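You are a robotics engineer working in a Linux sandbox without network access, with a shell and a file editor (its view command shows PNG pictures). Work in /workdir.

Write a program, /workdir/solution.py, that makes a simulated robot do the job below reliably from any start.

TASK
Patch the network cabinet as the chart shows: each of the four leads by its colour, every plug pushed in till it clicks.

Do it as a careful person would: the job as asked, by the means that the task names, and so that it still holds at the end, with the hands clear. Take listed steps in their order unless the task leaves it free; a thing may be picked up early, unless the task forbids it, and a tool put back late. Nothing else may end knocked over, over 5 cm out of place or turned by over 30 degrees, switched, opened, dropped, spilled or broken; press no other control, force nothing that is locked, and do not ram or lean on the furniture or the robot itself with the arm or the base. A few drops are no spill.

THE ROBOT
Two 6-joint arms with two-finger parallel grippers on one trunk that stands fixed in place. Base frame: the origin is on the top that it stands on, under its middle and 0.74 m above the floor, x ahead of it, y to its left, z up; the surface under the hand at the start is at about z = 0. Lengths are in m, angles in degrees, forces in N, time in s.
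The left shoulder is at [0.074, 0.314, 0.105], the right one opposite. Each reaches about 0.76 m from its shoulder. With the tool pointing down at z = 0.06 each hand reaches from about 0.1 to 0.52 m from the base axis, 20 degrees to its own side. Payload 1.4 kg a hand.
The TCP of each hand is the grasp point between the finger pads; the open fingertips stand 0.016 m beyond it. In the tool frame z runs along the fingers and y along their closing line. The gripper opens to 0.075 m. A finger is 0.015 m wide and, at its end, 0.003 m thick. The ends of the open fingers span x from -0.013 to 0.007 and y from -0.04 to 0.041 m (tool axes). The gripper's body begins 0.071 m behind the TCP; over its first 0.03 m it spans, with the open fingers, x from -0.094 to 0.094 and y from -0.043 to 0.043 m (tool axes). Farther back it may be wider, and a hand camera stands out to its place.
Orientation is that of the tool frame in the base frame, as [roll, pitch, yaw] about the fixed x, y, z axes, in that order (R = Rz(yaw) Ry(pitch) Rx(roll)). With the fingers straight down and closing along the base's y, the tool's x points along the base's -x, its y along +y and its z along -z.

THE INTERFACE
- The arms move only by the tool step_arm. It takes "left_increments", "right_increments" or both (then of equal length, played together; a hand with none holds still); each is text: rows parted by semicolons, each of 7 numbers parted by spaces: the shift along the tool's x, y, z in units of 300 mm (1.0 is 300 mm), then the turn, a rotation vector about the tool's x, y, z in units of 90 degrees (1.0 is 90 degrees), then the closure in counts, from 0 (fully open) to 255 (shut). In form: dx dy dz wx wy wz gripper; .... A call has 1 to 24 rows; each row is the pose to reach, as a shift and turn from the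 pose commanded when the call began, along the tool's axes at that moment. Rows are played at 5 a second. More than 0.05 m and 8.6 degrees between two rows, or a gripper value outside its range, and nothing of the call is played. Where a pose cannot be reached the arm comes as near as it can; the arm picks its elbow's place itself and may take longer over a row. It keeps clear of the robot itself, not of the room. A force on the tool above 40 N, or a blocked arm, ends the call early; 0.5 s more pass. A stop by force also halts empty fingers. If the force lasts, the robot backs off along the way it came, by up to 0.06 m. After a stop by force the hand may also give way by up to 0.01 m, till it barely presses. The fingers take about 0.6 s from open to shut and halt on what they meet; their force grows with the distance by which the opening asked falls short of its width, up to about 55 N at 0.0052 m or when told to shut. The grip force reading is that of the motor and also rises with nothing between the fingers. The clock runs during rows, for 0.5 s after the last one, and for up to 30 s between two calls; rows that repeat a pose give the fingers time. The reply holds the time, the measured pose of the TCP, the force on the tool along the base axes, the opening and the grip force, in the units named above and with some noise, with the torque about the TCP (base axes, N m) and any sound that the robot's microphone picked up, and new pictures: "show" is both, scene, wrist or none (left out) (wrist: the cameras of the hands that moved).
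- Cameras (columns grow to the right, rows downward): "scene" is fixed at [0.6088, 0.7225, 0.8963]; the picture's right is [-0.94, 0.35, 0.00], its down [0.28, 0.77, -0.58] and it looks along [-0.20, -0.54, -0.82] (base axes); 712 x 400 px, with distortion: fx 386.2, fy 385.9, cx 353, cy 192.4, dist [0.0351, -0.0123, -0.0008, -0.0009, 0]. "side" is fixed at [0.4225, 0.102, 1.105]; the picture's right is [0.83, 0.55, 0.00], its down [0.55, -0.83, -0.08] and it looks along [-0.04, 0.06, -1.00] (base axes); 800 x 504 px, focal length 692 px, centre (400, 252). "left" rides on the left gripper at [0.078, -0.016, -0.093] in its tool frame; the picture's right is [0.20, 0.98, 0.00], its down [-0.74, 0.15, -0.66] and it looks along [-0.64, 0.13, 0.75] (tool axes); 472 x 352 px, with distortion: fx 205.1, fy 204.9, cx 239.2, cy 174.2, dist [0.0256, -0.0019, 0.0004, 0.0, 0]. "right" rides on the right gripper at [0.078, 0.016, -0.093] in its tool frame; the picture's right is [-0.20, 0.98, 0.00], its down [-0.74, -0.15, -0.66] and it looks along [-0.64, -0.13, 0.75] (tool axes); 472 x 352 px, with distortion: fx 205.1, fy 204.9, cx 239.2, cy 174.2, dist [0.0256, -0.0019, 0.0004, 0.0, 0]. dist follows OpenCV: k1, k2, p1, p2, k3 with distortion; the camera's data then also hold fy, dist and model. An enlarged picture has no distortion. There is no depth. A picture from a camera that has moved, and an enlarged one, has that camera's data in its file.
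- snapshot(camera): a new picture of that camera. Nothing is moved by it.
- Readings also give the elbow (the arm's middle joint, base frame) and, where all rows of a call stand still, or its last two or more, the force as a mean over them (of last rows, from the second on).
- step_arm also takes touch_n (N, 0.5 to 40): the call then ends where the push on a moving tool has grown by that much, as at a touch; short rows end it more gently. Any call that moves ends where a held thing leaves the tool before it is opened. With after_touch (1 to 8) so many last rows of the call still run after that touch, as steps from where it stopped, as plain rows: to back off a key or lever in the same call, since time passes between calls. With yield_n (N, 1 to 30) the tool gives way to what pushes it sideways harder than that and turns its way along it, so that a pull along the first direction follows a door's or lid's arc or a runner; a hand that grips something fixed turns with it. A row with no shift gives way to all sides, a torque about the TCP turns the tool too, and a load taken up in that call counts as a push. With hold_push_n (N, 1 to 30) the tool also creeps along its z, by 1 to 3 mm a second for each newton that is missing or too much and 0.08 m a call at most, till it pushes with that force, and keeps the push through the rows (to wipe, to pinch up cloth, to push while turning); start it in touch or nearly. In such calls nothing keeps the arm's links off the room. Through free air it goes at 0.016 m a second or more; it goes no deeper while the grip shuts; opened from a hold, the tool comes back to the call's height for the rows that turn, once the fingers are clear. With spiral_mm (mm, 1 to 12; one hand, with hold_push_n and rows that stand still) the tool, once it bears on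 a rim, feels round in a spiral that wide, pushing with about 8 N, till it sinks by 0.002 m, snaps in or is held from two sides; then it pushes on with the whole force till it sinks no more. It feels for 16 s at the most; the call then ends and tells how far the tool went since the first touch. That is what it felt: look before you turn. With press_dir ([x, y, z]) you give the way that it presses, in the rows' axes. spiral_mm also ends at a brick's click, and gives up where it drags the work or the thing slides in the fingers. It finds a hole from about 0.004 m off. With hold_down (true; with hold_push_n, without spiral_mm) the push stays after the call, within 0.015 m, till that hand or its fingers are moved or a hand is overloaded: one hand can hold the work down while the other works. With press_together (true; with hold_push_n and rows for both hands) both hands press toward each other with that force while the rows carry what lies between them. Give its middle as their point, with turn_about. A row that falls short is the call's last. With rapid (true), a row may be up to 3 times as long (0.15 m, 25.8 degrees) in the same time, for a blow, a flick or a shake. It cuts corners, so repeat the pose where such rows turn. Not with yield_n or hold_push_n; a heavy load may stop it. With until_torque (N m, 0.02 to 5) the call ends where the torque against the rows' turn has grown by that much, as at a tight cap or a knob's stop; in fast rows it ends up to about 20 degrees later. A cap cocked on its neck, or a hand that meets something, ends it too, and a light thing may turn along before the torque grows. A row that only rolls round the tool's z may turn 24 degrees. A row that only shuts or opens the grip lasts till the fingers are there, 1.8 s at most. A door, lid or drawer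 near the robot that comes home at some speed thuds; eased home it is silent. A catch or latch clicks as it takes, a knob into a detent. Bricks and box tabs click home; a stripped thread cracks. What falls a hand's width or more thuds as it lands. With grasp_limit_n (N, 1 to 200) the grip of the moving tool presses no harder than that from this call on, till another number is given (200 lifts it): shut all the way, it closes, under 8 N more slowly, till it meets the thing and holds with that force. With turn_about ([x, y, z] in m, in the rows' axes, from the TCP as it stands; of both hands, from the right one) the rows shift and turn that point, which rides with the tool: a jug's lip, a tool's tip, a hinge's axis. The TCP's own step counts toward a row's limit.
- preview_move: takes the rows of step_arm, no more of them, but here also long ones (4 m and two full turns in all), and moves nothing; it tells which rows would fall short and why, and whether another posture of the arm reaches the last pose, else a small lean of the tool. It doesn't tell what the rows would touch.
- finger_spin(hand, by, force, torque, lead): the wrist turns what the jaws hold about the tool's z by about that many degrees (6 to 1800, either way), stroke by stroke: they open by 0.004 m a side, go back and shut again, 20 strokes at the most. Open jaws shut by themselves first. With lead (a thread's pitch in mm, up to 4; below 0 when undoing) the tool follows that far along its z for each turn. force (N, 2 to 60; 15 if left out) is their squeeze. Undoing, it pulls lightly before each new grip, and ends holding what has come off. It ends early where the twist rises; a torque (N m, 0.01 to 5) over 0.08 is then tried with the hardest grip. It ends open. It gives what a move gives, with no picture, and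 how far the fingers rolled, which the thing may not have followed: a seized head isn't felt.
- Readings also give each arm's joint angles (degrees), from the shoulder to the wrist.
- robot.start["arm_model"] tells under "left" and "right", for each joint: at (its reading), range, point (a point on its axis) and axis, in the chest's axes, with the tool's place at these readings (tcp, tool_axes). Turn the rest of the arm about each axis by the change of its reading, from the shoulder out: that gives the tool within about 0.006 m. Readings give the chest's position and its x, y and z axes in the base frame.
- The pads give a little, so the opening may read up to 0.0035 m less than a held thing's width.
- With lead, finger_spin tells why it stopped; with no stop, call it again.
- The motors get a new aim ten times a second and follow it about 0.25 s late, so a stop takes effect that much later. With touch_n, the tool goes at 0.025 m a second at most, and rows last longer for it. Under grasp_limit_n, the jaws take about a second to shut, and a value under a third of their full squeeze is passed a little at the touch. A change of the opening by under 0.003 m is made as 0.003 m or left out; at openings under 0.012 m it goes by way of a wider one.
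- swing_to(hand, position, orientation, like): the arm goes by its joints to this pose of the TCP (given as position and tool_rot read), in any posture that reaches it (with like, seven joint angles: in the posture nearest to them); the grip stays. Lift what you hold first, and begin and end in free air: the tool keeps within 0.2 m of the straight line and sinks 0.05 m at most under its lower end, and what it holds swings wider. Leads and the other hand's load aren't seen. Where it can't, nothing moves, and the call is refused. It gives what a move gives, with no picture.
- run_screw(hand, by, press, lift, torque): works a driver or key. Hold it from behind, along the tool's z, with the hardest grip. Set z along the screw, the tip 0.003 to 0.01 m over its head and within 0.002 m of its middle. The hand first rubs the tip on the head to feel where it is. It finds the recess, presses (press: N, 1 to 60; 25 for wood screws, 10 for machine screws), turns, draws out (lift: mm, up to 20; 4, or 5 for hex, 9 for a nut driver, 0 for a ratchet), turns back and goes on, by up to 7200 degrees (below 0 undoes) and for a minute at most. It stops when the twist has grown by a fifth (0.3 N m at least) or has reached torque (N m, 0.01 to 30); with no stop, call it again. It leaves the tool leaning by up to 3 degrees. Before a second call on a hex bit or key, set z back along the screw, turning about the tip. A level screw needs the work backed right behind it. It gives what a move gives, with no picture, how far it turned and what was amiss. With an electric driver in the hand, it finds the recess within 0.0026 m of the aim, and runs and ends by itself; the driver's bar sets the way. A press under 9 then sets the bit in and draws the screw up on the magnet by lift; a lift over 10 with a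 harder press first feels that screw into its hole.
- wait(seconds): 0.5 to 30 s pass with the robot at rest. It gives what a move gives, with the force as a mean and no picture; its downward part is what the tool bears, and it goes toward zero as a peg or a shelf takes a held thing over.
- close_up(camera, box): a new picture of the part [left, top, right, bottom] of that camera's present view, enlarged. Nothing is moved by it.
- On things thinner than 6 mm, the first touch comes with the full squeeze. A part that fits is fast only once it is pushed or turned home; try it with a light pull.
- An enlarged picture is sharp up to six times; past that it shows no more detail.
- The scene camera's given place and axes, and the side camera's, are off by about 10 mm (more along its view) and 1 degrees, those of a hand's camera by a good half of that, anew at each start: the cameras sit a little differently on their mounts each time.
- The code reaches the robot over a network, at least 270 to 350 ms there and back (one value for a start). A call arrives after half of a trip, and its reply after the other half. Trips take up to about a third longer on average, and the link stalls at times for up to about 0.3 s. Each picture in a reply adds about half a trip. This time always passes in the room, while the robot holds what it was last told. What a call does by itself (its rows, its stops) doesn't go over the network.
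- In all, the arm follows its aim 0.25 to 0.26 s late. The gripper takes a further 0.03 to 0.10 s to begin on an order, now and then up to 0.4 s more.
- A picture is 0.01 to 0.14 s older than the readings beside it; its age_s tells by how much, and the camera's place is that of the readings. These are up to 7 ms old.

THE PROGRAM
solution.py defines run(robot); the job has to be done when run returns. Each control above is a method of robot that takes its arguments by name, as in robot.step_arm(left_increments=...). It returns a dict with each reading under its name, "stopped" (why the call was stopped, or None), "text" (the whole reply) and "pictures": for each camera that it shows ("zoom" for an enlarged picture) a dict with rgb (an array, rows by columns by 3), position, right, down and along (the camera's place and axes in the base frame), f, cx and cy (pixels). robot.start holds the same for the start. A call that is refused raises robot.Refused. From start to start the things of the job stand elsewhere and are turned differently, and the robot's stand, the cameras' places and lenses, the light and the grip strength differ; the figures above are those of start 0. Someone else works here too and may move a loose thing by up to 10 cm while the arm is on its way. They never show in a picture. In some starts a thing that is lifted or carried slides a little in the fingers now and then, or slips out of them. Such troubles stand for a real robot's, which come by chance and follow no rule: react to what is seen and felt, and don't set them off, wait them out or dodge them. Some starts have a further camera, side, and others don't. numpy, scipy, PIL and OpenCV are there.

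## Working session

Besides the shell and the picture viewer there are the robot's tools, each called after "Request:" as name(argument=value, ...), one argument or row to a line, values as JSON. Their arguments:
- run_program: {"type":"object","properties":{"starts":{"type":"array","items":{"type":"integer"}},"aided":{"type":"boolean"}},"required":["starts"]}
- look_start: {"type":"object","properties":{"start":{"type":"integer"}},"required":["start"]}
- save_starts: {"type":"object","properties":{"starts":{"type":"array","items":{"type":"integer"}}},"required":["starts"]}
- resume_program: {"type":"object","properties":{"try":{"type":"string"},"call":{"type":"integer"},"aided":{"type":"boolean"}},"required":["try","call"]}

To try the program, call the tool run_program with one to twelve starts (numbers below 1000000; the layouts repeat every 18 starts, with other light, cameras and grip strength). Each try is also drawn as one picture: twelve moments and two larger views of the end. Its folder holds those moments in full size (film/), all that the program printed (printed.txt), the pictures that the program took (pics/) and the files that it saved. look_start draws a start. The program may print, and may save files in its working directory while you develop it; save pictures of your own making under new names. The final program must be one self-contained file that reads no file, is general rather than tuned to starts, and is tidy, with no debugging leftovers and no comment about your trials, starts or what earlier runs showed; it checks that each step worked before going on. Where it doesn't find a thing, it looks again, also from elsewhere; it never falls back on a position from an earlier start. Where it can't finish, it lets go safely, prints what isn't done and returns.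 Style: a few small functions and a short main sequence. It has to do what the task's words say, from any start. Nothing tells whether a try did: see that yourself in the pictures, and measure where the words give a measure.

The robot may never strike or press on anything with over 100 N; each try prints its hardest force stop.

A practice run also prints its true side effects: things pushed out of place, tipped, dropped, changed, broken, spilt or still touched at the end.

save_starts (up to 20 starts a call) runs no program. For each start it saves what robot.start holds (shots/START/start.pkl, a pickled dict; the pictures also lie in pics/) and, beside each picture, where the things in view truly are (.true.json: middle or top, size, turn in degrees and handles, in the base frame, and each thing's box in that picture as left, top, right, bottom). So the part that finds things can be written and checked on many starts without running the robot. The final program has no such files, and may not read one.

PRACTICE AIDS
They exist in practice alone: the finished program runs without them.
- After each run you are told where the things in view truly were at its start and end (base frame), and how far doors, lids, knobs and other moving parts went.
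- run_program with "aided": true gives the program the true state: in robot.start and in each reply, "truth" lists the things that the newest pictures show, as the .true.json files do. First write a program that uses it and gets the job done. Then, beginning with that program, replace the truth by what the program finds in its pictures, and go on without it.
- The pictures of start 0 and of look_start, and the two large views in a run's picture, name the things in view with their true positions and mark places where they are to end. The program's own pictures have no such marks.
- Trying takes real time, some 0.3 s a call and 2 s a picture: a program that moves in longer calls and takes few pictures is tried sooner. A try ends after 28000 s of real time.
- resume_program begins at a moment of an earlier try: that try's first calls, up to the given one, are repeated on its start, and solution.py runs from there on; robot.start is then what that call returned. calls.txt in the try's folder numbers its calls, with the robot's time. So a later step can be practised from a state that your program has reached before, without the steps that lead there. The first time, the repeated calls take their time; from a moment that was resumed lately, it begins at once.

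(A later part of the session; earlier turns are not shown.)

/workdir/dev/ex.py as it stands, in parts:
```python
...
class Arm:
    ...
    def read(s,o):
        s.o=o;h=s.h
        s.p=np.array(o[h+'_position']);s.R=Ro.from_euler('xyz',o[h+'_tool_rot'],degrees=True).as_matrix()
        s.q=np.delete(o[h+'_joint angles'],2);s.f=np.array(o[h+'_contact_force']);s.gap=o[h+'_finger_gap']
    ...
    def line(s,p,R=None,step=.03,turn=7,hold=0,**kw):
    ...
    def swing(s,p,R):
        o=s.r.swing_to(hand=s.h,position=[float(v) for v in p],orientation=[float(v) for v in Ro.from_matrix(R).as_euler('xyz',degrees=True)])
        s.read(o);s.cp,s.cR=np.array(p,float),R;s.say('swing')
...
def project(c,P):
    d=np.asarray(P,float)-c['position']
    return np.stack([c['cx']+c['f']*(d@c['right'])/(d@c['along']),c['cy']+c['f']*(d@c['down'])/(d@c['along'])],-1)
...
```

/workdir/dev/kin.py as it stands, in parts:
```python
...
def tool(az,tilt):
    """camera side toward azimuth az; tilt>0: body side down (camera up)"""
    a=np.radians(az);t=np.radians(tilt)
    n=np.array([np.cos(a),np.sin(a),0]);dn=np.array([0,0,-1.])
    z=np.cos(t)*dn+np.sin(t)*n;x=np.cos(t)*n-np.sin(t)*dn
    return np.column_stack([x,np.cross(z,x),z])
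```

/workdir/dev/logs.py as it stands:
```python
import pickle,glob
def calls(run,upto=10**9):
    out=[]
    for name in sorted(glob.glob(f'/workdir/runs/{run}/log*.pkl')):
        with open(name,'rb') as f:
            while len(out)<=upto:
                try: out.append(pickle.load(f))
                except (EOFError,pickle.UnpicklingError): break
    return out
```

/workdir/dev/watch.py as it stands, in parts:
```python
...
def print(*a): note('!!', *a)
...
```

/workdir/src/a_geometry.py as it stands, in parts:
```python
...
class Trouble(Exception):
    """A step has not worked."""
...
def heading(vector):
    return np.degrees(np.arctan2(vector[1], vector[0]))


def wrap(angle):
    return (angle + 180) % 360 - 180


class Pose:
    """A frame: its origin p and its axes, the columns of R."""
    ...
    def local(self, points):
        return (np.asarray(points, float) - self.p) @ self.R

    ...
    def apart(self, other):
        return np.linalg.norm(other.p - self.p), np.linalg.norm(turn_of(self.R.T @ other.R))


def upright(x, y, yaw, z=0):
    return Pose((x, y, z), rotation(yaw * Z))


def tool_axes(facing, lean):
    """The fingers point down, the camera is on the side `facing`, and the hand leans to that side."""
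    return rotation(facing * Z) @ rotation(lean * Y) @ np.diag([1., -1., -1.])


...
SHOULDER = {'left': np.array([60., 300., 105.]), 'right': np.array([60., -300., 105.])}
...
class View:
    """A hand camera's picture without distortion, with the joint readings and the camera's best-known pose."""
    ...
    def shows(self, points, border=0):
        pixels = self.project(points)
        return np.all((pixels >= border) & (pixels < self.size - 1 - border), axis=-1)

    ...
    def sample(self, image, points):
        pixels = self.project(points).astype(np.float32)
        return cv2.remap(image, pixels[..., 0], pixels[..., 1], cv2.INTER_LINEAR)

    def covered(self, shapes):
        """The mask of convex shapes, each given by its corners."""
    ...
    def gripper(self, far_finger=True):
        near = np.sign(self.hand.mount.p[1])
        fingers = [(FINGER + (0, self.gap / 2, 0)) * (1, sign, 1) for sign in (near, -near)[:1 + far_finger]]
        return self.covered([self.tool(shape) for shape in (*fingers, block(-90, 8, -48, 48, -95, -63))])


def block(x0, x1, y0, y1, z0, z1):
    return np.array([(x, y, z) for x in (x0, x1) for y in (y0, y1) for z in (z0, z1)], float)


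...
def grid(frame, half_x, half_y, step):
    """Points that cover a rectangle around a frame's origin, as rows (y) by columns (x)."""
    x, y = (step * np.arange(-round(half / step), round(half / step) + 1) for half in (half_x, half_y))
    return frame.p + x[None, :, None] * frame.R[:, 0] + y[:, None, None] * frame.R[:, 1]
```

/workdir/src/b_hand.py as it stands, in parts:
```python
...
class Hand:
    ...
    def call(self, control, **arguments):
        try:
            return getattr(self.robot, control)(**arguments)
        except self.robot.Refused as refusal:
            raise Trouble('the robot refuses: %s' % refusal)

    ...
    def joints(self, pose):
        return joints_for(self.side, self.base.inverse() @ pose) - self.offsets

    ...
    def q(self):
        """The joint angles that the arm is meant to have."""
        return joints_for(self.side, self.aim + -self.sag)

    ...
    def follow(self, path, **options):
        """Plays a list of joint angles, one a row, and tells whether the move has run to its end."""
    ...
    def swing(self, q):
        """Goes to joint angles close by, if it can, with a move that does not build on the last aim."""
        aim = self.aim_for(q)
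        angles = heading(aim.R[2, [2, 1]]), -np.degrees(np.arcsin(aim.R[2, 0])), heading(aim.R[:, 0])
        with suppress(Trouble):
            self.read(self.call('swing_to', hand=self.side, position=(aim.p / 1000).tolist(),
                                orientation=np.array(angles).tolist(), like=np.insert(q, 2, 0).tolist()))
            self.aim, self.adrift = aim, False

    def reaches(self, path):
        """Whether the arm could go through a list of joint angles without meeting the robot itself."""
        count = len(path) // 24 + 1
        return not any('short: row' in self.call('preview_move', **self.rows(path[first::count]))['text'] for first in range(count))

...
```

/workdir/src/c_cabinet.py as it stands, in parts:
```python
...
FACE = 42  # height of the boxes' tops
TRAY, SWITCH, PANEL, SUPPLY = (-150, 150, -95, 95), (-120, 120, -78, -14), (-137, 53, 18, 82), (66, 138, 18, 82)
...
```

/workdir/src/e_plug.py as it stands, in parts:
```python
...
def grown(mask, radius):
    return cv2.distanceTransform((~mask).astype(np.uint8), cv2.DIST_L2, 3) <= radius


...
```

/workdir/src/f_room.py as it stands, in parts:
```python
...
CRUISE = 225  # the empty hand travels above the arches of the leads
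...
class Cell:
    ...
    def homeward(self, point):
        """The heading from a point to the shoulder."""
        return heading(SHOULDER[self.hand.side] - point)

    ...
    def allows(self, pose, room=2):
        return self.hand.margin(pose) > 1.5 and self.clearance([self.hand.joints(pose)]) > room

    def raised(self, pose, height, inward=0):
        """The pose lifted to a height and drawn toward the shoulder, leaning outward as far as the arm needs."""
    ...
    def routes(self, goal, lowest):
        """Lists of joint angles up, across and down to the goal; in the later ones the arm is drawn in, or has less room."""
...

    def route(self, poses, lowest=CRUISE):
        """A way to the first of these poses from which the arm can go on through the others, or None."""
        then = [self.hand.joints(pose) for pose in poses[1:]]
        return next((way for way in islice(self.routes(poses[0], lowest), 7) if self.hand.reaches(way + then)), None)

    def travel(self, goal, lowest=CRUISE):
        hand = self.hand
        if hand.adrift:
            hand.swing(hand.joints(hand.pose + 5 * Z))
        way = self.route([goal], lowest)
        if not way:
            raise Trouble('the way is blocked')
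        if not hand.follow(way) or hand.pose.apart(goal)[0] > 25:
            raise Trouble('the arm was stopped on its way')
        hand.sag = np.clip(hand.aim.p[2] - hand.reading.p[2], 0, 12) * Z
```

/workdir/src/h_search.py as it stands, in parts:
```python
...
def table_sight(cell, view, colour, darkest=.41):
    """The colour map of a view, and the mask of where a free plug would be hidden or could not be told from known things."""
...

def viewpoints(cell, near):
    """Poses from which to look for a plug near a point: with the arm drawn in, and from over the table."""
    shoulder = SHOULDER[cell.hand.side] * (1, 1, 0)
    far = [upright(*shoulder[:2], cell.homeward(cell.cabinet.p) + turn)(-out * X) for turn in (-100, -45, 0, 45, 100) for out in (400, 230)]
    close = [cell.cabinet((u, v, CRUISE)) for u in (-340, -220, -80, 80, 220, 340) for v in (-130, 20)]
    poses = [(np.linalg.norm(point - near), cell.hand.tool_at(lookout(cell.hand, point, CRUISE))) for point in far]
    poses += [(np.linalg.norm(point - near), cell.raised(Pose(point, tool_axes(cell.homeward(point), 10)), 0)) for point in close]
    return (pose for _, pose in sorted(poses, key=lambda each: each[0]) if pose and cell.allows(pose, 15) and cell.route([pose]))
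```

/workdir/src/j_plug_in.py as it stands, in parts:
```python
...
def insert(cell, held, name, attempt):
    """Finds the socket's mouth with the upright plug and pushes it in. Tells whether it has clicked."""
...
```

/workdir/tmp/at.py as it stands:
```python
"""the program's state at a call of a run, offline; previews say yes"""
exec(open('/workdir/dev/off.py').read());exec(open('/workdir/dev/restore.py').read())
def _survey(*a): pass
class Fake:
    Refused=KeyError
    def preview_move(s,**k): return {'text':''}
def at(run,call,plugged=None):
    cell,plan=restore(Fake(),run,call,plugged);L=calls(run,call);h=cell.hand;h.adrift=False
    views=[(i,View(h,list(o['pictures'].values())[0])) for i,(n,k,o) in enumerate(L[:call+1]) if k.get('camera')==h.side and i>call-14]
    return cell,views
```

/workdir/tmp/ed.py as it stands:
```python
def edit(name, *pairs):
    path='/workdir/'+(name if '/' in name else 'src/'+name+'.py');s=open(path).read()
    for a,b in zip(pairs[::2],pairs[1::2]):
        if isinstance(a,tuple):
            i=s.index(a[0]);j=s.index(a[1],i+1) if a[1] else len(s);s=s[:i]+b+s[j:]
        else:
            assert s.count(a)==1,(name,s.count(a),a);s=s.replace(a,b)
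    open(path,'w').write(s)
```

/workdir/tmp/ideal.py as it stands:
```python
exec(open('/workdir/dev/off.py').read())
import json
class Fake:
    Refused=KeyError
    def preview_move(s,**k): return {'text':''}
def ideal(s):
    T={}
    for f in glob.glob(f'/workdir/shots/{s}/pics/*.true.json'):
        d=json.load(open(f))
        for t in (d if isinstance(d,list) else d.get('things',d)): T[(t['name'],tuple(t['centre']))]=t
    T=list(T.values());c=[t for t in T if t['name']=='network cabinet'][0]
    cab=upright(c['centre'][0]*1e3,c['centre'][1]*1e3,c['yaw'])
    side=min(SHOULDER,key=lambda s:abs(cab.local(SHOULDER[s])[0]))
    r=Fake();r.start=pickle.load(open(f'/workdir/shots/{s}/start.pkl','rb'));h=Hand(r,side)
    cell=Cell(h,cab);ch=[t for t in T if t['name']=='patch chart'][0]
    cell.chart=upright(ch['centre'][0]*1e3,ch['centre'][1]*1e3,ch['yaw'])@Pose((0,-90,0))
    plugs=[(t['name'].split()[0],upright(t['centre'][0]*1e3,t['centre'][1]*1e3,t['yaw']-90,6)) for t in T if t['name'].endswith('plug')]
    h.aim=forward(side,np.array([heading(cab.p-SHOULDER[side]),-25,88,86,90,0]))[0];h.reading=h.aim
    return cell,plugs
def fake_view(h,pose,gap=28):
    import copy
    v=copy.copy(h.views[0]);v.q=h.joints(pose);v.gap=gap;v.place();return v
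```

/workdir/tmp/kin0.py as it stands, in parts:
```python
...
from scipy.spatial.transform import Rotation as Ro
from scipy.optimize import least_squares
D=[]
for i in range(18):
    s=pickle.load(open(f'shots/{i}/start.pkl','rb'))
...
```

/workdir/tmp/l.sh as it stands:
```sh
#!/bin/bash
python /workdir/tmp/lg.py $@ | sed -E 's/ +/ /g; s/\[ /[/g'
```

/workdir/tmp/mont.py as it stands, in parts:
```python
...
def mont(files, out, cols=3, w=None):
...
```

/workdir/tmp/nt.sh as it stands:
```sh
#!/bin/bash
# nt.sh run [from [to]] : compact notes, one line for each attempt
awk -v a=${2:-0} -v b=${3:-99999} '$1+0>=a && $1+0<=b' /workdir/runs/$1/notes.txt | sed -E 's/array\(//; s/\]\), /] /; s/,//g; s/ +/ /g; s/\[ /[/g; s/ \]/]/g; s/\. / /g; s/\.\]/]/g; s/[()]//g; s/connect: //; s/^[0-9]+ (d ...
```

View /workdir/tmp/m.png

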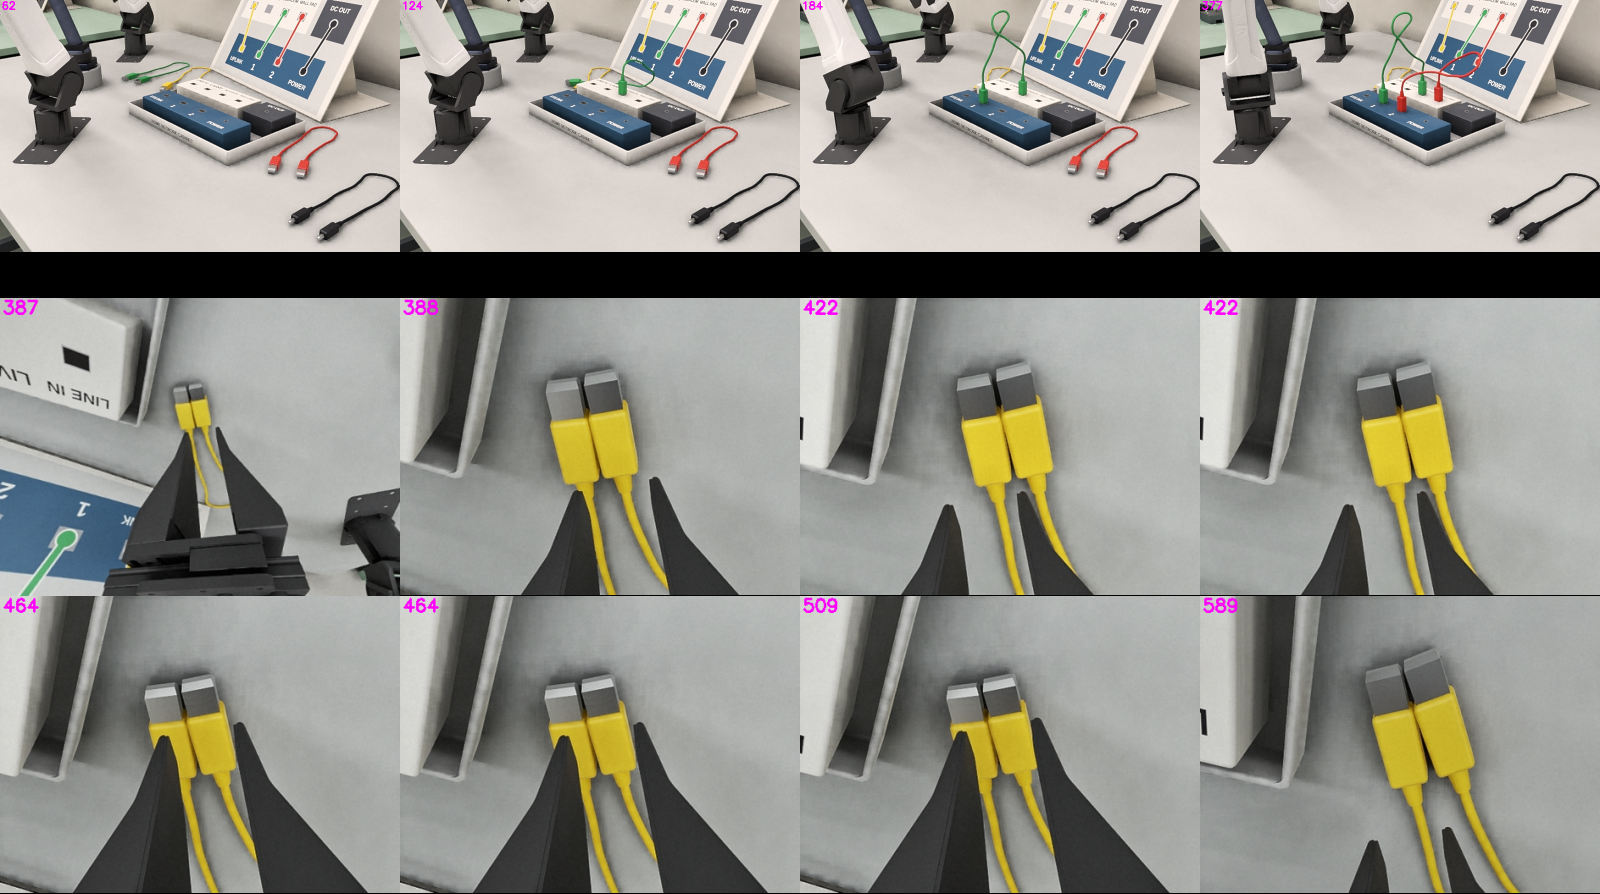

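```bash
cd /workdir && tmp/l.sh 041_start19 256 312 | cut -c1-220; tmp/l.sh 041_start19 5820 5840 | cut -c1-220; python3 - <<'E'
import sys;sys.path[:0]=['/workdir/dev']
from logs import calls
L=calls('041_start19',5900)
for i in (307,308,5146,5690,5691,5837):
    print(i,L[i][0],L[i][2]['text'][:420].replace('\n',' | '));print()
E
```

```text
265 [-35 -27 89] is [-35 -26 87] F [1 2 1] 13.5 
266 [-34 -28 87] is [-34 -29 86] F [-1 2 0] 13.5 
267 [-34 -27 83] is [-35 -28 83] F [-1 0 2] 13.5 
268 [-34 -27 79] is [-34 -28 80] F [-1 0 0] 13.5 
269 [-34 -27 77] is [-34 -27 77] F [0 0 2] 13.5 
270 [-34 -27 74] is [-34 -27 75] F [0 0 1] 13.5 
271 [-34 -27 72] is [-34 -27 72] F [0 0 0] 13.5 
272 [-34 -27 69] is [-34 -27 72] F [1 2 13] 13.5 
274 [-34 -27 86] is [-34 -27 85] F [-1 -1 -1] 13.5 
275 [-34 -42 83] is [-34 -39 84] F [0 2 1] 13.5 
276 [-34 -45 78] is [-34 -45 78] F [-1 3 1] 13.5 
277 [-34 -41 75] is [-34 -42 76] F [0 0 1] 13.5 
278 [-34 -41 72] is [-34 -41 74] F [0 0 1] 13.5 
279 [-34 -41 69] is [-34 -42 70] F [0 -1 0] 13.5 
280 [-34 -41 66] is [-34 -42 68] F [0 2 7] 13.5 
281 [-34 -41 64] is [-34 -43 67] F [1 0 8] 13.5 
282 [-34 -41 63] is [-35 -42 65] F [1 -1 10] 13.5 
283 [-34 -41 57] is [-34 -45 63] F [0 7 25] 13.5 
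284 [-34 -41 54] is [-35 -45 62] F [3 9 33] 13.5 
285 [-34 -41 53] is [-35 -45 62] F [2 10 32] 13.5 
286 [-34 -41 52] is [-35 -45 62] F [2 11 31] 13.5 
287 [-34 -41 50] is [-35 -45 62] F [2 11 32] 13.5 
288 [-34 -41 49] is [-35 -45 62] F [3 11 32] 13.5 
289 [-34 -41 47] is [-35 -45 62] F [2 11 31] 13.5 
290 [-34 -41 46] is [-35 -45 62] F [2 11 32] 13.5 
291 [-34 -41 44] is [-35 -45 62] F [2 10 32] 13.5 
292 [-34 -41 43] is [-35 -45 62] F [2 12 32] 13.5 
293 [-34 -41 41] is [-35 -45 62] F [3 11 31] 13.5 
294 [-34 -41 40] is [-35 -45 62] F [2 11 32] 13.5 
295 [-34 -41 38] is [-35 -45 62] F [3 12 32] 13.5 
296 [-34 -41 37] is [-35 -45 62] F [2 12 32] 13.5 
297 [-34 -41 35] is [-35 -45 62] F [2 12 32] 13.5 
298 [-34 -41 34] is [-35 -45 62] F [3 11 31] 13.5 
299 [-34 -41 33] is [-35 -45 62] F [1 12 32] 13.5 
300 [-34 -41 31] is [-35 -45 62] F [2 12 31] 13.5 
301 [-34 -41 29] is [-35 -45 62] F [3 12 32] 13.5 
302 [-34 -41 28] is [-35 -45 62] F [2 12 32] 13.5 
303 [-34 -41 27] is [-35 -45 62] F [3 12 32] 13.5 
304 [-34 -41 25] is [-35 -45 62] F [1 12 31] 13.5 
305 [-34 -41 24] is [-35 -45 62] F [2 12 31] 13.5 
306 [-34 -41 22] is [-35 -45 62] F [3 13 31] 13.5 
307 [-34 -41 22] is [-35 -45 62] F [2 12 32] 13.5 
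308 [-34 -51 24] is [-34 -45 63] F [0 14 36] 13.5 row 1 (row 1: the arm would meet the robot's body; short by 0.003 m and 0.0 degrees)
310 [-34 -41 37] is [-34 -44 76] F [0 0 -2] 13.5 
[-15 -18 136 60 89 -5]
5820 [-89 -39 75] is [-90 -39 75] F [0 2 1] 13.5 
5821 [-89 -36 72] is [-90 -38 72] F [-1 -1 1] 13.5 
5822 [-89 -36 69] is [-90 -37 69] F [0 0 2] 13.5 
5823 [-89 -36 66] is [-90 -38 66] F [1 1 2] 13.5 
5824 [-89 -36 63] is [-90 -36 65] F [0 -1 9] 13.5 
5825 [-89 -36 62] is [-90 -36 64] F [1 0 11] 13.5 
5826 [-89 -36 56] is [-90 -37 61] F [1 -2 24] 13.5 
5827 [-89 -36 53] is [-90 -38 59] F [1 -2 31] 13.5 
5828 [-89 -36 52] is [-90 -38 59] F [1 -4 35] 13.5 
5829 [-89 -46 54] is [-90 -39 61] F [1 -1 23] 13.5 
5830 [-89 -46 51] is [-90 -40 58] F [1 -4 36] 13.5 
5831 [-84 -46 53] is [-89 -39 59] F [-2 -5 26] 13.5 
5832 [-84 -46 50] is [-89 -39 59] F [-2 -5 25] 13.5 
5833 [-84 -46 47] is [-89 -39 59] F [-2 -4 26] 13.5 
5834 [-84 -46 45] is [-89 -39 59] F [-2 -5 26] 13.5 
5835 [-84 -46 42] is [-89 -39 59] F [-2 -4 25] 13.5 
5836 [-84 -46 39] is [-89 -39 59] F [-2 -4 26] 13.5 
5837 [-84 -46 37] is [-89 -39 59] F [-1 -5 25] 13.5 
5838 [-84 -46 34] is [-89 -39 59] F [-2 -4 27] 13.5 row 1 (row 1: the arm would meet the robot's body; short by 0.003 m and 0.0 degrees)
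5839 [-89 -39 74] is [-88 -42 64] F [-1 -1 -22] 13.5 
[4 -34 137 61 93 14]
307 step_arm time: 338.6 | left_position: [0.1517, 0.4592, 0.2787] | left_tool_rot: [179.7, 30.6, -120.0] | left_contact_force: [0.5, -0.7, -2.4] | left_ft_torque: [0.01, 0.01, 0.01] | left_finger_gap: 0.0 | left_grip_force: 43.9 | left_joint angles: [-59.7, -25.2, 0.0, 88.4, 86.2, 90.5, 0.3] | left_elbow: [0.013, 0.22, 0.3442] | right_position: [0.1996, -0.3374, 0.0774] | right_tool_rot: [178.5, 1.5, 169.7] | right_contact_force: [11.1, -4.0, 32.1] | r

308 step_arm time: 339.6 | left_position: [0.1517, 0.4592, 0.2787] | left_tool_rot: [179.7, 30.6, -119.9] | left_contact_force: [-0.4, 0.1, -1.8] | left_ft_torque: [-0.04, 0.0, 0.02] | left_finger_gap: 0.0 | left_grip_force: 44.2 | left_joint angles: [-59.7, -25.2, 0.0, 88.4, 86.2, 90.5, 0.3] | left_elbow: [0.013, 0.22, 0.3442] | right_position: [0.1996, -0.3376, 0.0776] | right_tool_rot: [178.5, 1.7, 169.6] | right_contact_force: [13.6, -2.7, 36.0] | r

5146 preview_move every row is in reach

5690 preview_move every row is in reach

5691 step_arm time: 2785.6 | left_position: [0.1516, 0.4592, 0.2787] | left_tool_rot: [179.7, 30.6, -119.9] | left_contact_force: [-0.1, 0.4, -0.5] | left_ft_torque: [0.02, 0.01, 0.0] | left_finger_gap: 0.0 | left_grip_force: 44.1 | left_joint angles: [-59.7, -25.2, 0.0, 88.4, 86.2, 90.5, 0.3] | left_elbow: [0.013, 0.22, 0.3442] | right_position: [0.2132, -0.3205, 0.0964] | right_tool_rot: [-176.6, 21.2, 81.3] | right_contact_force: [1.7, -10.2, 2.1] | r

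5837 step_arm time: 2931.9 | left_position: [0.1516, 0.4592, 0.2787] | left_tool_rot: [179.7, 30.6, -119.9] | left_contact_force: [0.3, -0.1, 0.2] | left_ft_torque: [-0.03, 0.01, 0.01] | left_finger_gap: 0.0 | left_grip_force: 44.0 | left_joint angles: [-59.7, -25.2, 0.0, 88.4, 86.2, 90.5, 0.3] | left_elbow: [0.013, 0.22, 0.3442] | right_position: [0.2094, -0.2903, 0.0677] | right_tool_rot: [179.5, 16.0, 169.4] | right_contact_force: [-5.0, 1.8, 25.5] | 
```

```bash
cd /workdir && python3 - <<'E'
import sys,re,collections;sys.path[:0]=['/workdir/dev']
from logs import calls
L=calls('041_start19',5900)
for i in (309,310,5691):
    t=L[i][2]['text'];print(i,L[i][0],L[i][2]['stopped'],[l for l in t.split('\n') if not l.startswith(('left_','chest'))]);print()
print(collections.Counter(re.sub(r'[\d.]+','#',L[i][2]['text'])[:150] for i in range(311,4990) if L[i][0]=='preview_move').most_common(6))
for i in (311,312,313,1000,3000,5010,5100): print(i,len(L[i][1]['right_increments'].split(';')),L[i][2]['text'][:300])
print(L[256][2]['text'][:300]);print(L[257][2]['text'][:300])
E
tmp/l.sh 041_start19 4990 5148 | cut -c1-200;  tmp/l.sh 041_start19 5686 5693 | cut -c1-200; tmp/l.sh 041_start22 207 214 | cut -c1-200
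```

```text
309 swing_to stopped (right hand): the arm was blocked (arm near the robot's body); the commanded pose is now the measured one ['time: 340.6', 'right_position: [0.2013, -0.338, 0.0798]', 'right_tool_rot: [178.6, 2.1, 169.6]', 'right_contact_force: [4.8, -2.0, 11.3]', 'right_ft_torque: [0.34, 1.25, -0.01]', 'right_finger_gap: 0.0135', 'right_grip_force: 57.3', 'right_joint angles: [-15.4, -19.6, 0.0, 130.7, 66.9, 88.4, -5.0]', 'right_elbow: [-0.006, -0.2817, 0.3541]', 'stops so far: 1', "stopped (right hand): the arm was blocked (arm near the robot's body); the commanded pose is now the measured one"]

310 step_arm None ['time: 341.8', 'right_position: [0.1999, -0.3378, 0.0908]', 'right_tool_rot: [178.5, 1.8, 169.5]', 'right_contact_force: [0.3, 0.4, -2.0]', 'right_ft_torque: [-0.02, -0.01, 0.01]', 'right_finger_gap: 0.0135', 'right_grip_force: 56.8', 'right_joint angles: [-15.5, -19.9, 0.0, 128.4, 69.8, 88.4, -5.0]', 'right_elbow: [-0.0071, -0.281, 0.3529]', "right joints allow a turn about the tool's z of: [140.0, -120.0]", 'stops so far: 1']

5691 step_arm None ['time: 2785.6', 'right_position: [0.2132, -0.3205, 0.0964]', 'right_tool_rot: [-176.6, 21.2, 81.3]', 'right_contact_force: [1.7, -10.2, 2.1]', 'right_ft_torque: [-0.22, 0.05, 0.15]', 'right_finger_gap: 0.011', 'right_grip_force: 56.9', 'right_joint angles: [-1.1, -21.8, 0.0, 127.7, 80.6, 110.5, 99.5]', 'right_elbow: [-0.0182, -0.2979, 0.3499]', "right joints allow a turn about the tool's z of: [10.0, -240.0]", 'stops so far: 1']

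[('right hand would fall short: row #, #, #, #, #, #, #, #, #, #, # (row #: joint # at its end (# is at the shoulder); short by # m and # degrees; anothe', 738), ('right hand would fall short: row #, #, #, #, #, #, #, #, #, #, #, # (row #: joint # at its end (# is at the shoulder); short by # m and # degrees; ano', 667), ('right hand would fall short: row #, #, #, #, #, #, #, #, # (row #: joint # at its end (# is at the shoulder); short by # m and # degrees; another post', 624), ('right hand would fall short: row #, #, #, #, #, #, #, #, #, # (row #: joint # at its end (# is at the shoulder); short by # m and # degrees; another p', 581), ('right hand would fall short: row #, #, #, #, #, #, #, #, #, #, #, #, # (row #: joint # at its end (# is at the shoulder); short by # m and # degrees; ', 490), ('right hand would fall short: row #, #, #, #, #, #, #, # (row #: joint # at its end (# is at the shoulder); short by # m and # degrees; another posture', 399)]
311 12 right hand would fall short: row 6, 7, 8, 9 (row 6: joint 4 at its end (1 is at the shoulder); short by 0.02 m and 11.0 degrees; another posture of the arm reaches the last pose)
312 14 right hand would fall short: row 5, 6, 7, 8, 9, 10, 11, 13, 14 (row 5: joint 4 at its end (1 is at the shoulder); short by 0.012 m and 11.0 degrees; another posture of the arm reaches the last pose)
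313 14 right hand would fall short: row 3, 4, 5, 6, 7, 8, 9, 10, 11, 13, 14 (row 3: joint 4 at its end (1 is at the shoulder); short by 0.012 m and 0.0 degrees; another posture of the arm reaches the last pose)
1000 21 right hand would fall short: row 5, 6, 7, 8, 9, 10, 11, 12, 13, 14, 15, 16, 19 (row 5: joint 4 at its end (1 is at the shoulder); short by 0.013 m and 0.0 degrees; another posture of the arm reaches the last pose)
3000 21 right hand would fall short: row 5, 6, 7, 8, 9, 10, 11, 12, 13, 14, 15, 16, 17, 19 (row 5: joint 4 at its end (1 is at the shoulder); short by 0.013 m and 0.0 degrees; another posture of the arm reaches the last pose)
5010 11 right hand would fall short: row 4, 5, 6, 7, 8, 9, 10, 11 (row 4: joint 4 at its end (1 is at the shoulder); short by 0.011 m and 1.0 degrees; no clear posture reaches the last pose from here; it does with the tool turned by [5.0, -14.0, 0.0] degrees about the base axes)
5100 22 right hand would fall short: row 4, 5, 6, 7, 8, 9, 10, 11, 12, 13, 14, 15, 16, 17, 18, 19, 20, 21, 22 (row 4: joint 4 at its end (1 is at the shoulder); short by 0.011 m and 1.0 degrees; no clear posture reaches the last pose from here; it does with the tool turned by [15.0, -4.0, 0.0] degrees about
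right hand would fall short: row 6 (row 6: the arm would meet the robot's body; short by 0.018 m and 0.0 degrees; no clear posture reaches the last pose from here; it does with the tool turned by [-8.0, 12.0, -1.0] degrees about the base axes)
right hand would fall short: row 7, 8, 12 (row 7: the arm would meet the robot's body; short by 0.019 m and 4.0 degrees; no clear posture reaches the last pose from here; it does with the tool turned by [-8.0, 12.0, -1.0] degrees about the base axes)
4999 grasp=200 [-34 -41 37] is [-34 -45 77] F [0 1 1] 28.5 
5000 [-34 -45 72] is [-34 -48 112] F [-1 -1 -1] 28.5 
5147 [-34 -45 72] is [-34 -48 112] F [-1 0 -2] 28.5 
[-15 -21 130 69 89 -5]
5686 grasp=50 [72 -27 40] is [74 -8 35] F [0 4 7] 11.0 
5687 [72 2 91] is [71 2 89] F [0 0 -2] 11.0 
5691 [-79 -41 82] is [-53 -37 84] F [10 3 2] 11.0 
5692 [-79 -41 97] is [-53 -36 98] F [10 0 -2] 11.0 
[-1 -22 124 84 102 100]
207 grasp=50 [257 67 3] is [256 66 4] F [0 -1 0] 13.7 
208 [257 67 23] is [256 66 21] F [0 0 -2] 13.6 
212 [80 26 80] is [117 39 75] F [0 0 2] 0.0 the held thing left the tool; the commanded pose i 
213 [117 39 90] is [117 39 89] F [0 -1 -2] 0.0 
214 grasp=200 [117 39 90] is [118 39 89] F [-1 0 -1] 28.0 
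[3 -32 138 43 111 14]
```

```bash
cd /workdir && cat tmp/lg.py; tmp/l.sh 041_start19 55 310 | grep -B1 "grasp=4" | cut -c1-120;  tmp/l.sh 041_start19 5296 6273 | grep "grasp=4" | cut -c1-120; tmp/nt.sh 041_start19 | cut -c1-330 | grep -v inspect
```

```text
exec(open('/workdir/tmp/at.py').read())
run,a,b=sys.argv[1],int(sys.argv[2]),int(sys.argv[3]);L=calls(run,b)
import os
cell,_=restore(Fake(),open(f'/workdir/runs/{run}/parent').read() if os.path.exists(f'/workdir/runs/{run}/parent') else run,0);h=cell.hand;cab=cell.cabinet;side=h.side;h.read(L[0][2]);aim=h.reading
I=lambda x:np.round(x).astype(int)
for i,(n,k,o) in enumerate(L):
    if side+'_position' in o: h.read(o)
    if n=='swing_to': t=k['orientation'];aim=Pose(np.array(k['position'])*1e3,rotation(t[2]*Z)@rotation(t[1]*Y)@rotation(t[0]*X))
    if n=='preview_move' and i>=a and 'short' in o['text'] and len(sys.argv)>4: print(i,'preview',o['text'][22:150])
    if side+'_increments' in k and n=='step_arm':
        r=np.array(k[side+'_increments'].split(';')[-1].split(),float);aim=aim@Pose(r[:3]*300,rotation(r[3:6]*90));h.aim=aim;tg=h.target;oor='far as the arm can' in o['text']
        if o['stopped'] or oor: aim=h.reading
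        elif 'hold_push_n' in k: aim=h.reading+-max(h.force[2],0)/1.2*Z
        if i>=a: print(i,*[f'{a[:5]}={b}' for a,b in k.items() if 'incr' not in a and a!='press_dir'],I(cab.local(tg(PINCH))),'is',I(cab.local(h.pose(PINCH))),'F',I(h.force@cab.R),'%.1f'%h.gap,o.get('heard') or '',(o.get('stopped') or '').split('): ')[-1][:50],o['text'].split('far as the arm can: ')[1].split('\n')[0][:230] if oor else '')
print(I(h.q))
99 [-109 31 81] is [-110 29 80] F [0 -1 0] 13.5 
100 grasp=4 [-109 31 81] is [-110 29 80] F [0 1 0] 14.3 
--
249 [-110 24 80] is [-110 25 80] F [-2 1 2] 13.8 
250 grasp=4 [-110 24 80] is [-110 24 80] F [0 2 1] 14.3 
5331 grasp=4 [89 30 81] is [89 29 80] F [3 -1 -1] 14.3 
5544 grasp=4 [89 27 81] is [89 27 80] F [1 3 1] 14.3 
5615 grasp=4 [-110 24 80] is [-111 22 79] F [2 -1 -2] 14.3 
5683 grasp=4 [71 28 81] is [69 27 80] F [0 0 -1] 11.8 
5802 grasp=4 [92 27 81] is [90 24 79] F [-2 -1 -2] 14.3 
5983 grasp=4 [70 25 80] is [68 25 79] F [3 1 1] 14.3 
6119 grasp=4 [90 26 82] is [90 25 81] F [0 1 -1] 11.8 
6210 grasp=4 [70 29 80] is [70 28 80] F [2 -1 -1] 11.8 
6222 grasp=4 [70 12 80] is [70 13 80] F [0 0 0] 11.8 
6234 grasp=4 [71 14 81] is [70 13 80] F [2 2 1] 11.8 
55 survey right ; 
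55 green BEDROOM; 81 grasp [-330 -153 5] az 40; 95 held 91|-0+90; 105 held 11|-14+24; mouth [-1 1.9 -1.9] lean 11; dab [0.8 -0.7 -7.9]; press [0 -2 -12] SNAP; 
132 green 1; 149 grasp [-182 49 15] az -41 cost 4 0 0 0 -6 21; 184 !! the plug is not flat between the fingers; 197 laid [-220 60 26]; 
5147 green 1; 5287 !! no free plug is to be seen that can be taken; 5291 !! let_go: the arm would meet the robot itself; 
5296 red WALL PAD; 5309 grasp [222 16 5] az 9; 5323 held 92|-0+90; 5336 held 11|-14+25; mouth [1.1 -0.1 0.8] lean 11; dab [0.6 -0.2 -7.7]; press [1 1 -12] SNAP; 
5359 red 2; 5371 grasp [166 36 14] az 27 cost 51 180 0 0 20 20; 5398 laid [220 30 8]; 5410 grasp [205 47 8] az 44; 5434 !! the plug is not flat between the fingers; 5447 laid [220 -0 26]; 
5452 red 2; 5474 grasp [169 40 9] az -29 cost 11 -28 0 0 -6 28; 5493 !! the fingers do not get down to the plug; 
5501 red 2; 5513 grasp [171 45 9] az -33 cost 5 0 -10 0 -6 28; 5539 held 85|-10+90; 5549 held 11|-14+26; mouth [1.5 0.3 1.1] lean 11; dab [0.7 0.3 -8.3]; press [1 -0 -12] SNAP; 
5573 yellow LINE IN; 5595 grasp [-237 -110 5] az 14; 5611 held 88|0+90; 5620 held 13|-14+27; mouth [-0.9 1.3 -0.6] lean 12; dab [0.9 -1.4 -11.3]; press [1 -2 -13] SNAP; 
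5647 yellow UPLINK; 5663 grasp [-169 -13 6] az -12 cost 41 14 -10 17 -6 21; 5677 held 81 R|-9+91; 5688 held 13 R|-14+31; 5691 !! the arm was stopped on its way; 5720 laid [-220 0 26]; 
5725 yellow UPLINK; 5737 grasp [-208 14 9] az 29; 5772 held 88|0+86; 5807 held 25|-14+43; mouth [-0.6 -0.1 -0] lean 19; dab [-0.6 -0.2 -4.2]; 5838 !! the arm would meet the robot itself; 5852 laid [-260 0 26]; 
5859 yellow UPLINK; 5871 grasp [-203 41 7] az 94; 5885 held 70|0+79; 5988 held 15|-14+31; mouth [4.2 0.7 0.2] lean 16; dab [0.1 0.9 -1.5]; dab [3.5 -0.3 -0.9]; dab [-2.5 -0.5 -0.5]; dab [0.1 3.4 -0.8]; dab [-0.6 -2.4 -0.1]; dab [6.5 -0 -0.4]; dab [-6.7 0.3 -0.4]; 6045 held 16|16+2; mouth [3.8 1.1 -0.1] lean 16; dab [0.3 0.5 -6.9
6069 black DC OUT; 6096 grasp [219 -129 5] az 14; 6109 held 94|-0+90; 6127 held 21|-14+38; mouth [-1 1 -0.8] lean 21; dab [0.5 0.7 -1.1]; dab [1 -0.9 -5.8]; press [1 -2 -9] SNAP; 
6160 black POWER; 6177 grasp [183 -13 5] az 39 cost 11 -28 0 0 -6 28; 6191 held 95|-0+90; 6218 held 38|8+31; 6229 held 38|8+30; 6241 held 28|7+27; mouth [-3.4 2.1 -1.9] lean 28; dab [-0.1 0.1 -3.8]; press [0 -1 -11] SNAP; 
6273 green 1; 6273 CRASH File "solution.py" line 1428 in attempted;  step*arguments;  ~~~~^^^^^^^^^^^^;  File "solution.py" line 1555 in connect;  notecolour name; W['n'] = W.get'n' 0 + 1; assert W['n'] < 15;  ^^^^^^^^^^^; AssertionError; ; 
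```

```bash
cd /workdir && python3 - <<'E'
exec(open('tmp/ed.py').read())
edit('h_search',('def viewpoints(',''),'''def viewpoints(cell, near, spread=130):
    """Poses from which to look around a point. Each shows as much as it can of what the earlier ones have not shown well."""
    hand, camera, options = cell.hand, cell.hand.views[-1], []
    table = grid(Pose(near), 450, 450, 25)
    wanted = 1 / (1 + (np.linalg.norm(table - near, axis=-1) / spread) ** 4)
    free = (~grown(camera.gripper(), 15)).astype(np.float32)
    for swivel, out, turn in product(range(-100, 101, 20), (210, 300, 400), (0, -85, 85)):
        facing = cell.homeward(cell.cabinet.p) + swivel
        pose = cell.raised(Pose(upright(*SHOULDER[hand.side][:2], facing)(-out * X), tool_axes(facing + turn, 0)), CRUISE + 10)
        if pose and cell.allows(pose, 15):
            points = camera.tool(pose.local(table))
            sharp = np.minimum(380 / np.linalg.norm(points - camera.pose.p, axis=-1), 1) ** 3
            options.append((pose, camera.sample(free, points) * camera.shows(points, 20) * sharp * (.8 if turn else 1)))
    while options:
        pose, shown = options.pop(np.argmax([(shown * wanted).sum() for _, shown in options]))
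        if cell.route([pose]):
            wanted *= 1 - .8 * shown
            yield pose
''')
E
cat > tmp/cov.py <<'E'
exec(open('/workdir/tmp/ideal.py').read())
import time
ims=[]
for s in range(18):
  for sg in (-1,1):
    cell,plugs=ideal(s);h=cell.hand;h.views.append(fake_view(h,h.target))
    G=grid(Pose((250,0,6)),500,800,5);cnt=np.zeros(G.shape[:2]);n=0;t=time.time();first={};desc=[]
    for pose in islice(viewpoints(cell,cell.cabinet((sg*270,-50,0))),8):
        v=fake_view(h,pose);n+=1
        see=lambda G:v.shows(G,12)&(v.sample((~v.gripper()).astype(np.float32),G)>.9)&(np.linalg.norm(v.pose.local(G),axis=-1)<520)&(v.pose.local(G)[...,2]>10)
        cnt+=see(G);desc.append('%d/%d'%(np.linalg.norm((pose.p-SHOULDER[h.side])[:2]),v.q[5]))
        for i,(c,p) in enumerate(plugs):
            if cell.cabinet.local(p.p)[0]*sg>0: first[c[0]+str(i)]=first.get(c[0]+str(i),'')+('#' if see(p.p[None,None])[0,0] else '.')
    im=cv2.cvtColor((np.minimum(cnt,4)*60).astype(np.uint8),cv2.COLOR_GRAY2BGR)
    px=lambda p:tuple(np.round((np.asarray(p)[:2]-G[0,0,:2])/5).astype(int).tolist())
    cv2.polylines(im,[np.array([px(cell.cabinet((u,v,0))) for u,v in((-150,-95),(150,-95),(150,95),(-150,95))])],True,(255,0,0))
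    for sd in SHOULDER: cv2.circle(im,px(SHOULDER[sd]),8,(255,0,255),-1 if sd==h.side else 1)
    cv2.circle(im,px((0,0)),8,(255,128,0),-1)
    for c,p in plugs: cv2.circle(im,px(p.p),3,{'red':(0,0,255),'green':(0,160,0),'yellow':(0,200,255),'black':(128,0,0)}[c],-1)
    print(s,sg,*[k[0]+v for k,v in first.items()],*desc[:3],[tuple(cell.cabinet.local(p.p)[:2].round().astype(int).tolist()) for c,p in plugs if cell.cabinet.local(p.p)[0]*sg>0][::2])
    if s in (1,4,10,13): ims.append(np.ascontiguousarray(im.transpose(1,0,2)[::-1,::-1]))
mont(ims,'/workdir/tmp/m.png',4,321)
E
python3 tmp/cov.py
```

```text
0 -1 y#######. y#.#.##.. g##.#.### g######## 300/0 400/0 399/78 [(-284, -144), (-393, -158)]
0 1 r.##.###. r.##.###. b####.#.# b######.# 209/0 300/75 209/-70 [(206, -141), (325, 48)]
1 -1 y#.##..#. y#.##..#. g.###.#.# g.###.#.# 300/75 210/0 210/70 [(-238, -116), (-362, -184)]
1 1 r######.# r######.# b#.###... b######.. 210/0 300/0 300/75 [(221, 13), (217, -132)]
2 -1 y######.. y#######. g####.##. g##.#..#. 300/0 300/0 400/0 [(-248, 75), (-320, -89)]
2 1 r.#.#.#.# r####.### b.##..### b.##..##. 300/0 210/0 300/0 [(196, -117), (298, -155)]
3 -1 y##.####. y.#.####. g######## g######## 399/0 300/0 400/0 [(-225, -119), (-262, -18)]
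3 1 r####.... r#####... b######## b######## 209/0 209/-70 210/70 [(257, -75), (336, 63)]
4 -1 y#.#.#### y#.#.#.## g##.###.. g######## 300/0 400/0 210/0 [(-230, -137), (-359, -59)]
4 1 r###.##.. r###.#... b####.##. b####.##. 210/70 210/-70 210/70 [(256, 57), (281, -71)]
5 -1 y....#.#. g.#.###.. g##.###.. 300/0 210/0 400/0 [(-140, -237), (-294, -146)]
5 1 r######.# r#####..# b#.##.#.# b#.#..#.. 300/0 400/0 300/0 [(205, 57), (224, -141)]
6 -1 y###.##.. y###.##.. g######.# g######.# 210/-70 209/70 209/0 [(-227, 57), (-349, 35)]
6 1 r##.#.### r##.##### b#####.## b###.#### 300/0 300/0 400/0 [(199, -40), (317, -121)]
7 -1 y######.# y#####..# g####.#.# g####.#.# 210/0 300/0 300/-75 [(-236, -46), (-396, -67)]
7 1 r..#..#.. r..#..#.. b##.###.. b##.###.# 300/0 400/0 210/0 [(79, -179), (303, 73)]
8 -1 y#######. y###.###. g####.### g######## 300/0 400/0 400/78 [(-253, 3), (-380, -124)]
8 1 r####.### r####.##. b.#.#.### b.#.#.#.# 210/0 210/-70 210/0 [(199, -109), (261, -184)]
9 -1 y..#...#. y..#...#. g.##.#### g.##.#### 400/0 300/0 400/78 [(-81, -263), (-283, -187)]
9 1 r.#.##.## r##.##.## b##.#.### b####.### 300/0 209/0 400/0 [(199, -165), (303, -55)]
10 -1 y...#.#.. y...#.#.. g##.#.... g##.###.. 299/0 209/0 399/0 [(-132, -287), (-282, -160)]
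10 1 r##.###.# r##.####. b#######. b###.###. 210/0 300/0 300/75 [(182, 136), (332, 34)]
11 -1 y##.##### y#####.#. g.##.##.. g.##.##.. 209/0 300/-75 210/70 [(-284, 51), (-242, -163)]
11 1 r##.####. r######## b####.### b####.### 300/0 210/0 399/0 [(255, -18), (328, -69)]
12 -1 y######.# y######.# g#####..# g#####.## 210/0 210/70 210/0 [(-243, 74), (-275, -81)]
12 1 r##..###. r####.##. b#######. b#######. 300/0 399/0 400/-78 [(213, 37), (269, -45)]
13 -1 y.#.###.. y.#.###.# g##.##.#. g##.##.#. 300/0 210/0 400/0 [(-186, -169), (-305, -170)]
13 1 r.#.#.#.# r.#.###.# b###.##.# b######## 210/0 210/70 300/0 [(170, -146), (291, 28)]
14 -1 y#.##.#.# y#.##.#.# g###..##. g####.##. 300/0 400/0 210/0 [(-224, -158), (-365, -104)]
14 1 r######.# r######.# b######## b######.# 209/0 300/75 300/0 [(260, 39), (296, -21)]
15 -1 y.##..#.# y.##..#.# g####.### g####..## 209/0 299/75 300/75 [(-207, -191), (-318, -53)]
15 1 r..#..### r.###.### b#######. b#######. 300/0 209/0 400/78 [(170, -225), (311, 40)]
16 -1 y.#.##.#. y.#.##... g####.##. g##.###.. 300/0 210/0 400/0 [(-256, -200), (-348, -40)]
16 1 r#######. r#######. b#.#.###. b#.#.###. 300/0 400/0 400/-78 [(263, -51), (208, -150)]
17 -1 y###.#### y###..### g#.####.# g####.#.# 209/0 300/75 209/70 [(-277, -84), (-391, -100)]
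17 1 r###.#.#. r#######. b#######. b######## 210/0 300/75 300/75 [(212, -95), (291, -19)]
```

View /workdir/tmp/m.png

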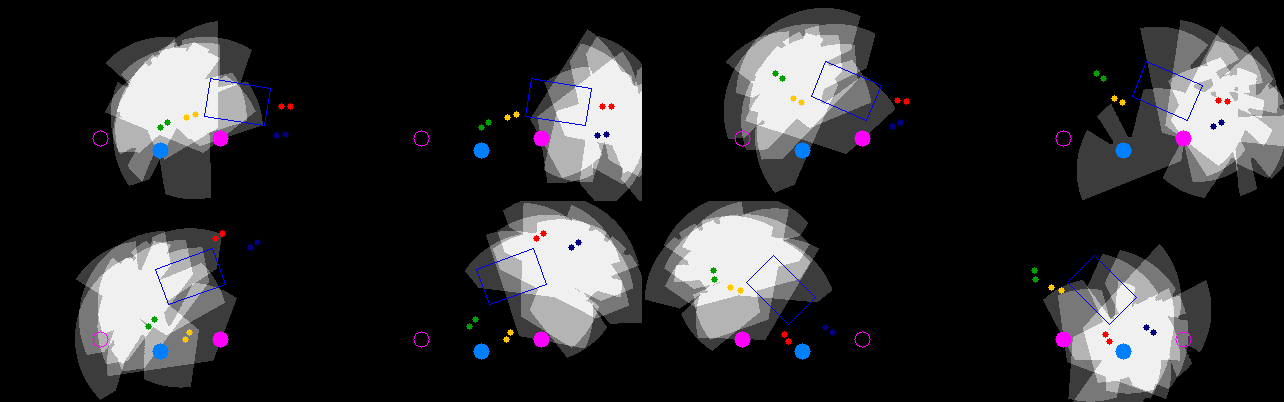

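```bash
cd /workdir && python3 - <<'E'
exec(open('tmp/ed.py').read())
edit('b_hand','''            self.read(self.call('swing_to', hand=self.side, position=(aim.p / 1000).tolist(),
                                orientation=np.array(angles).tolist(), like=np.insert(q, 2, 0).tolist()))
            self.aim, self.adrift = aim, False
''','''            reply = self.read(self.call('swing_to', hand=self.side, position=(aim.p / 1000).tolist(),
                                        orientation=np.array(angles).tolist(), like=np.insert(q, 2, 0).tolist()))
            self.aim, self.adrift = (self.reading, True) if reply['stopped'] else (aim, False)
''')
edit('f_room',('    def route(self','        hand.sag ='),'''    def route(self, poses, lowest=CRUISE):
        """A way to the first of these poses from which the arm can go on through the others, or None."""
        then = [self.hand.joints(pose) for pose in poses[1:]]
        return next((way for way in islice(self.routes(poses[0], lowest), 7) if self.hand.reaches(way + then)), None)

    def travel(self, goal, lowest=CRUISE):
        hand = self.hand
        if hand.adrift:
            hand.swing(hand.joints(hand.pose + 5 * Z))
        way = self.route([goal], lowest)
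        if not way:
            raise Trouble('the way is blocked')
        if not hand.follow(way) or hand.pose.apart(goal)[0] > 25:
            hand.adrift = True
            raise Trouble('the arm was stopped on its way')
''')
edit('h_search','''def viewpoints(''','''def lead_cloud(cell, colour, views):
    """Points in space that have the lead's colour in nearly all of the views that show them."""
    votes, cloud = [], []
    for view in views:
        shade, hidden = table_sight(cell, view, colour)
        hidden |= view.covered([cell.cabinet(block(*SUPPLY, 0, FACE))]) & (colour == 'black')
        votes.append(np.where(grown((shade > .5) & ~hidden, 1), 1, -1.5 * ~hidden).astype(np.float32))
    for height in range(3, 130, 3):
        points = grid(cell.cabinet @ Pose((0, -90, height)), 480, 300, 3)
        cloud.append(points[sum(view.sample(each, points) for view, each in zip(views, votes)) > 2.5])
    return np.vstack(cloud)


def cable_pieces(cloud):
    """Level frames along the cable in a cloud of points, from its thickest and lowest part on: that is a free plug."""
    tree, taken = KDTree(cloud), []
    end = cloud[np.argmax(tree.query_ball_point(cloud, 12, return_length=True) - cloud[:, 2])]
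    for point in cloud[np.argsort(np.linalg.norm(cloud - end, axis=1) + 2 * cloud[:, 2])]:
        if all(np.linalg.norm(point - each) > 15 for each in taken):
            taken.append(point)
            around = cloud[tree.query_ball_point(point, 13)]
            if len(around) > 10:
                middle = around.mean(axis=0)
                along = np.linalg.svd((around - middle)[:, :2], full_matrices=False)[2][0]
                yield upright(*middle[:2], heading(along), max(middle[2] - 3, 5))


def viewpoints(''')
edit('a_geometry','from scipy.optimize import least_squares\n','from scipy.optimize import least_squares\nfrom scipy.spatial import KDTree\n')
E
cat > tmp/t50.py <<'E'
exec(open('/workdir/tmp/at.py').read())
import time
run,colour,a,b=sys.argv[1],sys.argv[2],int(sys.argv[3]),int(sys.argv[4]);plugged=eval(sys.argv[5])
cell,_=at(run,b,plugged);h=cell.hand;L=calls(run,b);V=[]
for i,(n,k,o) in enumerate(L[:b+1]):
    if h.side+'_position' in o: h.read(o)
    if i>=a and n=='snapshot' and k['camera']==h.side: V.append(View(h,o['pictures'][h.side]))
V=V[:12];t=time.time();cloud=lead_cloud(cell,colour,V);print(len(V),len(cloud),time.time()-t)
P=list(islice(cable_pieces(cloud),14)) if len(cloud) else []
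for p in P: print(cell.cabinet.local(p.p).round(),round(wrap(heading(p.R[:,0])-cell.front)),end='; ')
im=np.full((600,960,3),255,np.uint8);l=cell.cabinet.local(cloud)
cv2.rectangle(im,(330,115),(630,305),(0,0,0))
for q in l[np.argsort(l[:,2])]: cv2.circle(im,(int(q[0]+480),int(210-q[1])),2,cv2.applyColorMap(np.uint8([[q[2]*2]]),cv2.COLORMAP_JET)[0,0].tolist(),-1)
ims=[im]
for v in V[:5]:
    im=v.rgb[...,::-1].copy()
    for p in P: cv2.line(im,*[tuple(x) for x in v.project(p([-8*Y,8*Y])).astype(int).tolist()],(255,0,255))
    ims.append(im)
mont(ims,'/workdir/tmp/m.png',3,520)
E
python3 tmp/t50.py 041_start28 yellow 340 436 "{'BEDROOM':'green','1':'green','2':'red','WALL PAD':'red'}"; grep -c snapshot runs/041_start19/calls.txt; sed -n 5147,5290p runs/041_start19/calls.txt | grep -v preview | cut -c1-80 | head
```

```text
12 737 2.2425122261047363
[-180. -132.    5.] -144; [-191. -123.    5.] -112; [-173. -145.    5.] -155; [-204. -124.    5.] 105; [-181. -131.   13.] -123; [-218. -133.    5.] 145; [-222. -146.    5.] 179; [-171. -143.   14.] -155; [-197. -127.   12.] -83; [-215. -165.    5.] -145; [-205. -181.    5.] -154; [-216. -140.   10.] 165; [-198. -195.    5.] -151; [-216. -158.   12.] -167; 70
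5147 2252.8 s step_arm
5288 2300.1 s step_arm
5289 2301.3 s step_arm
5290 2302.9 s step_arm
```

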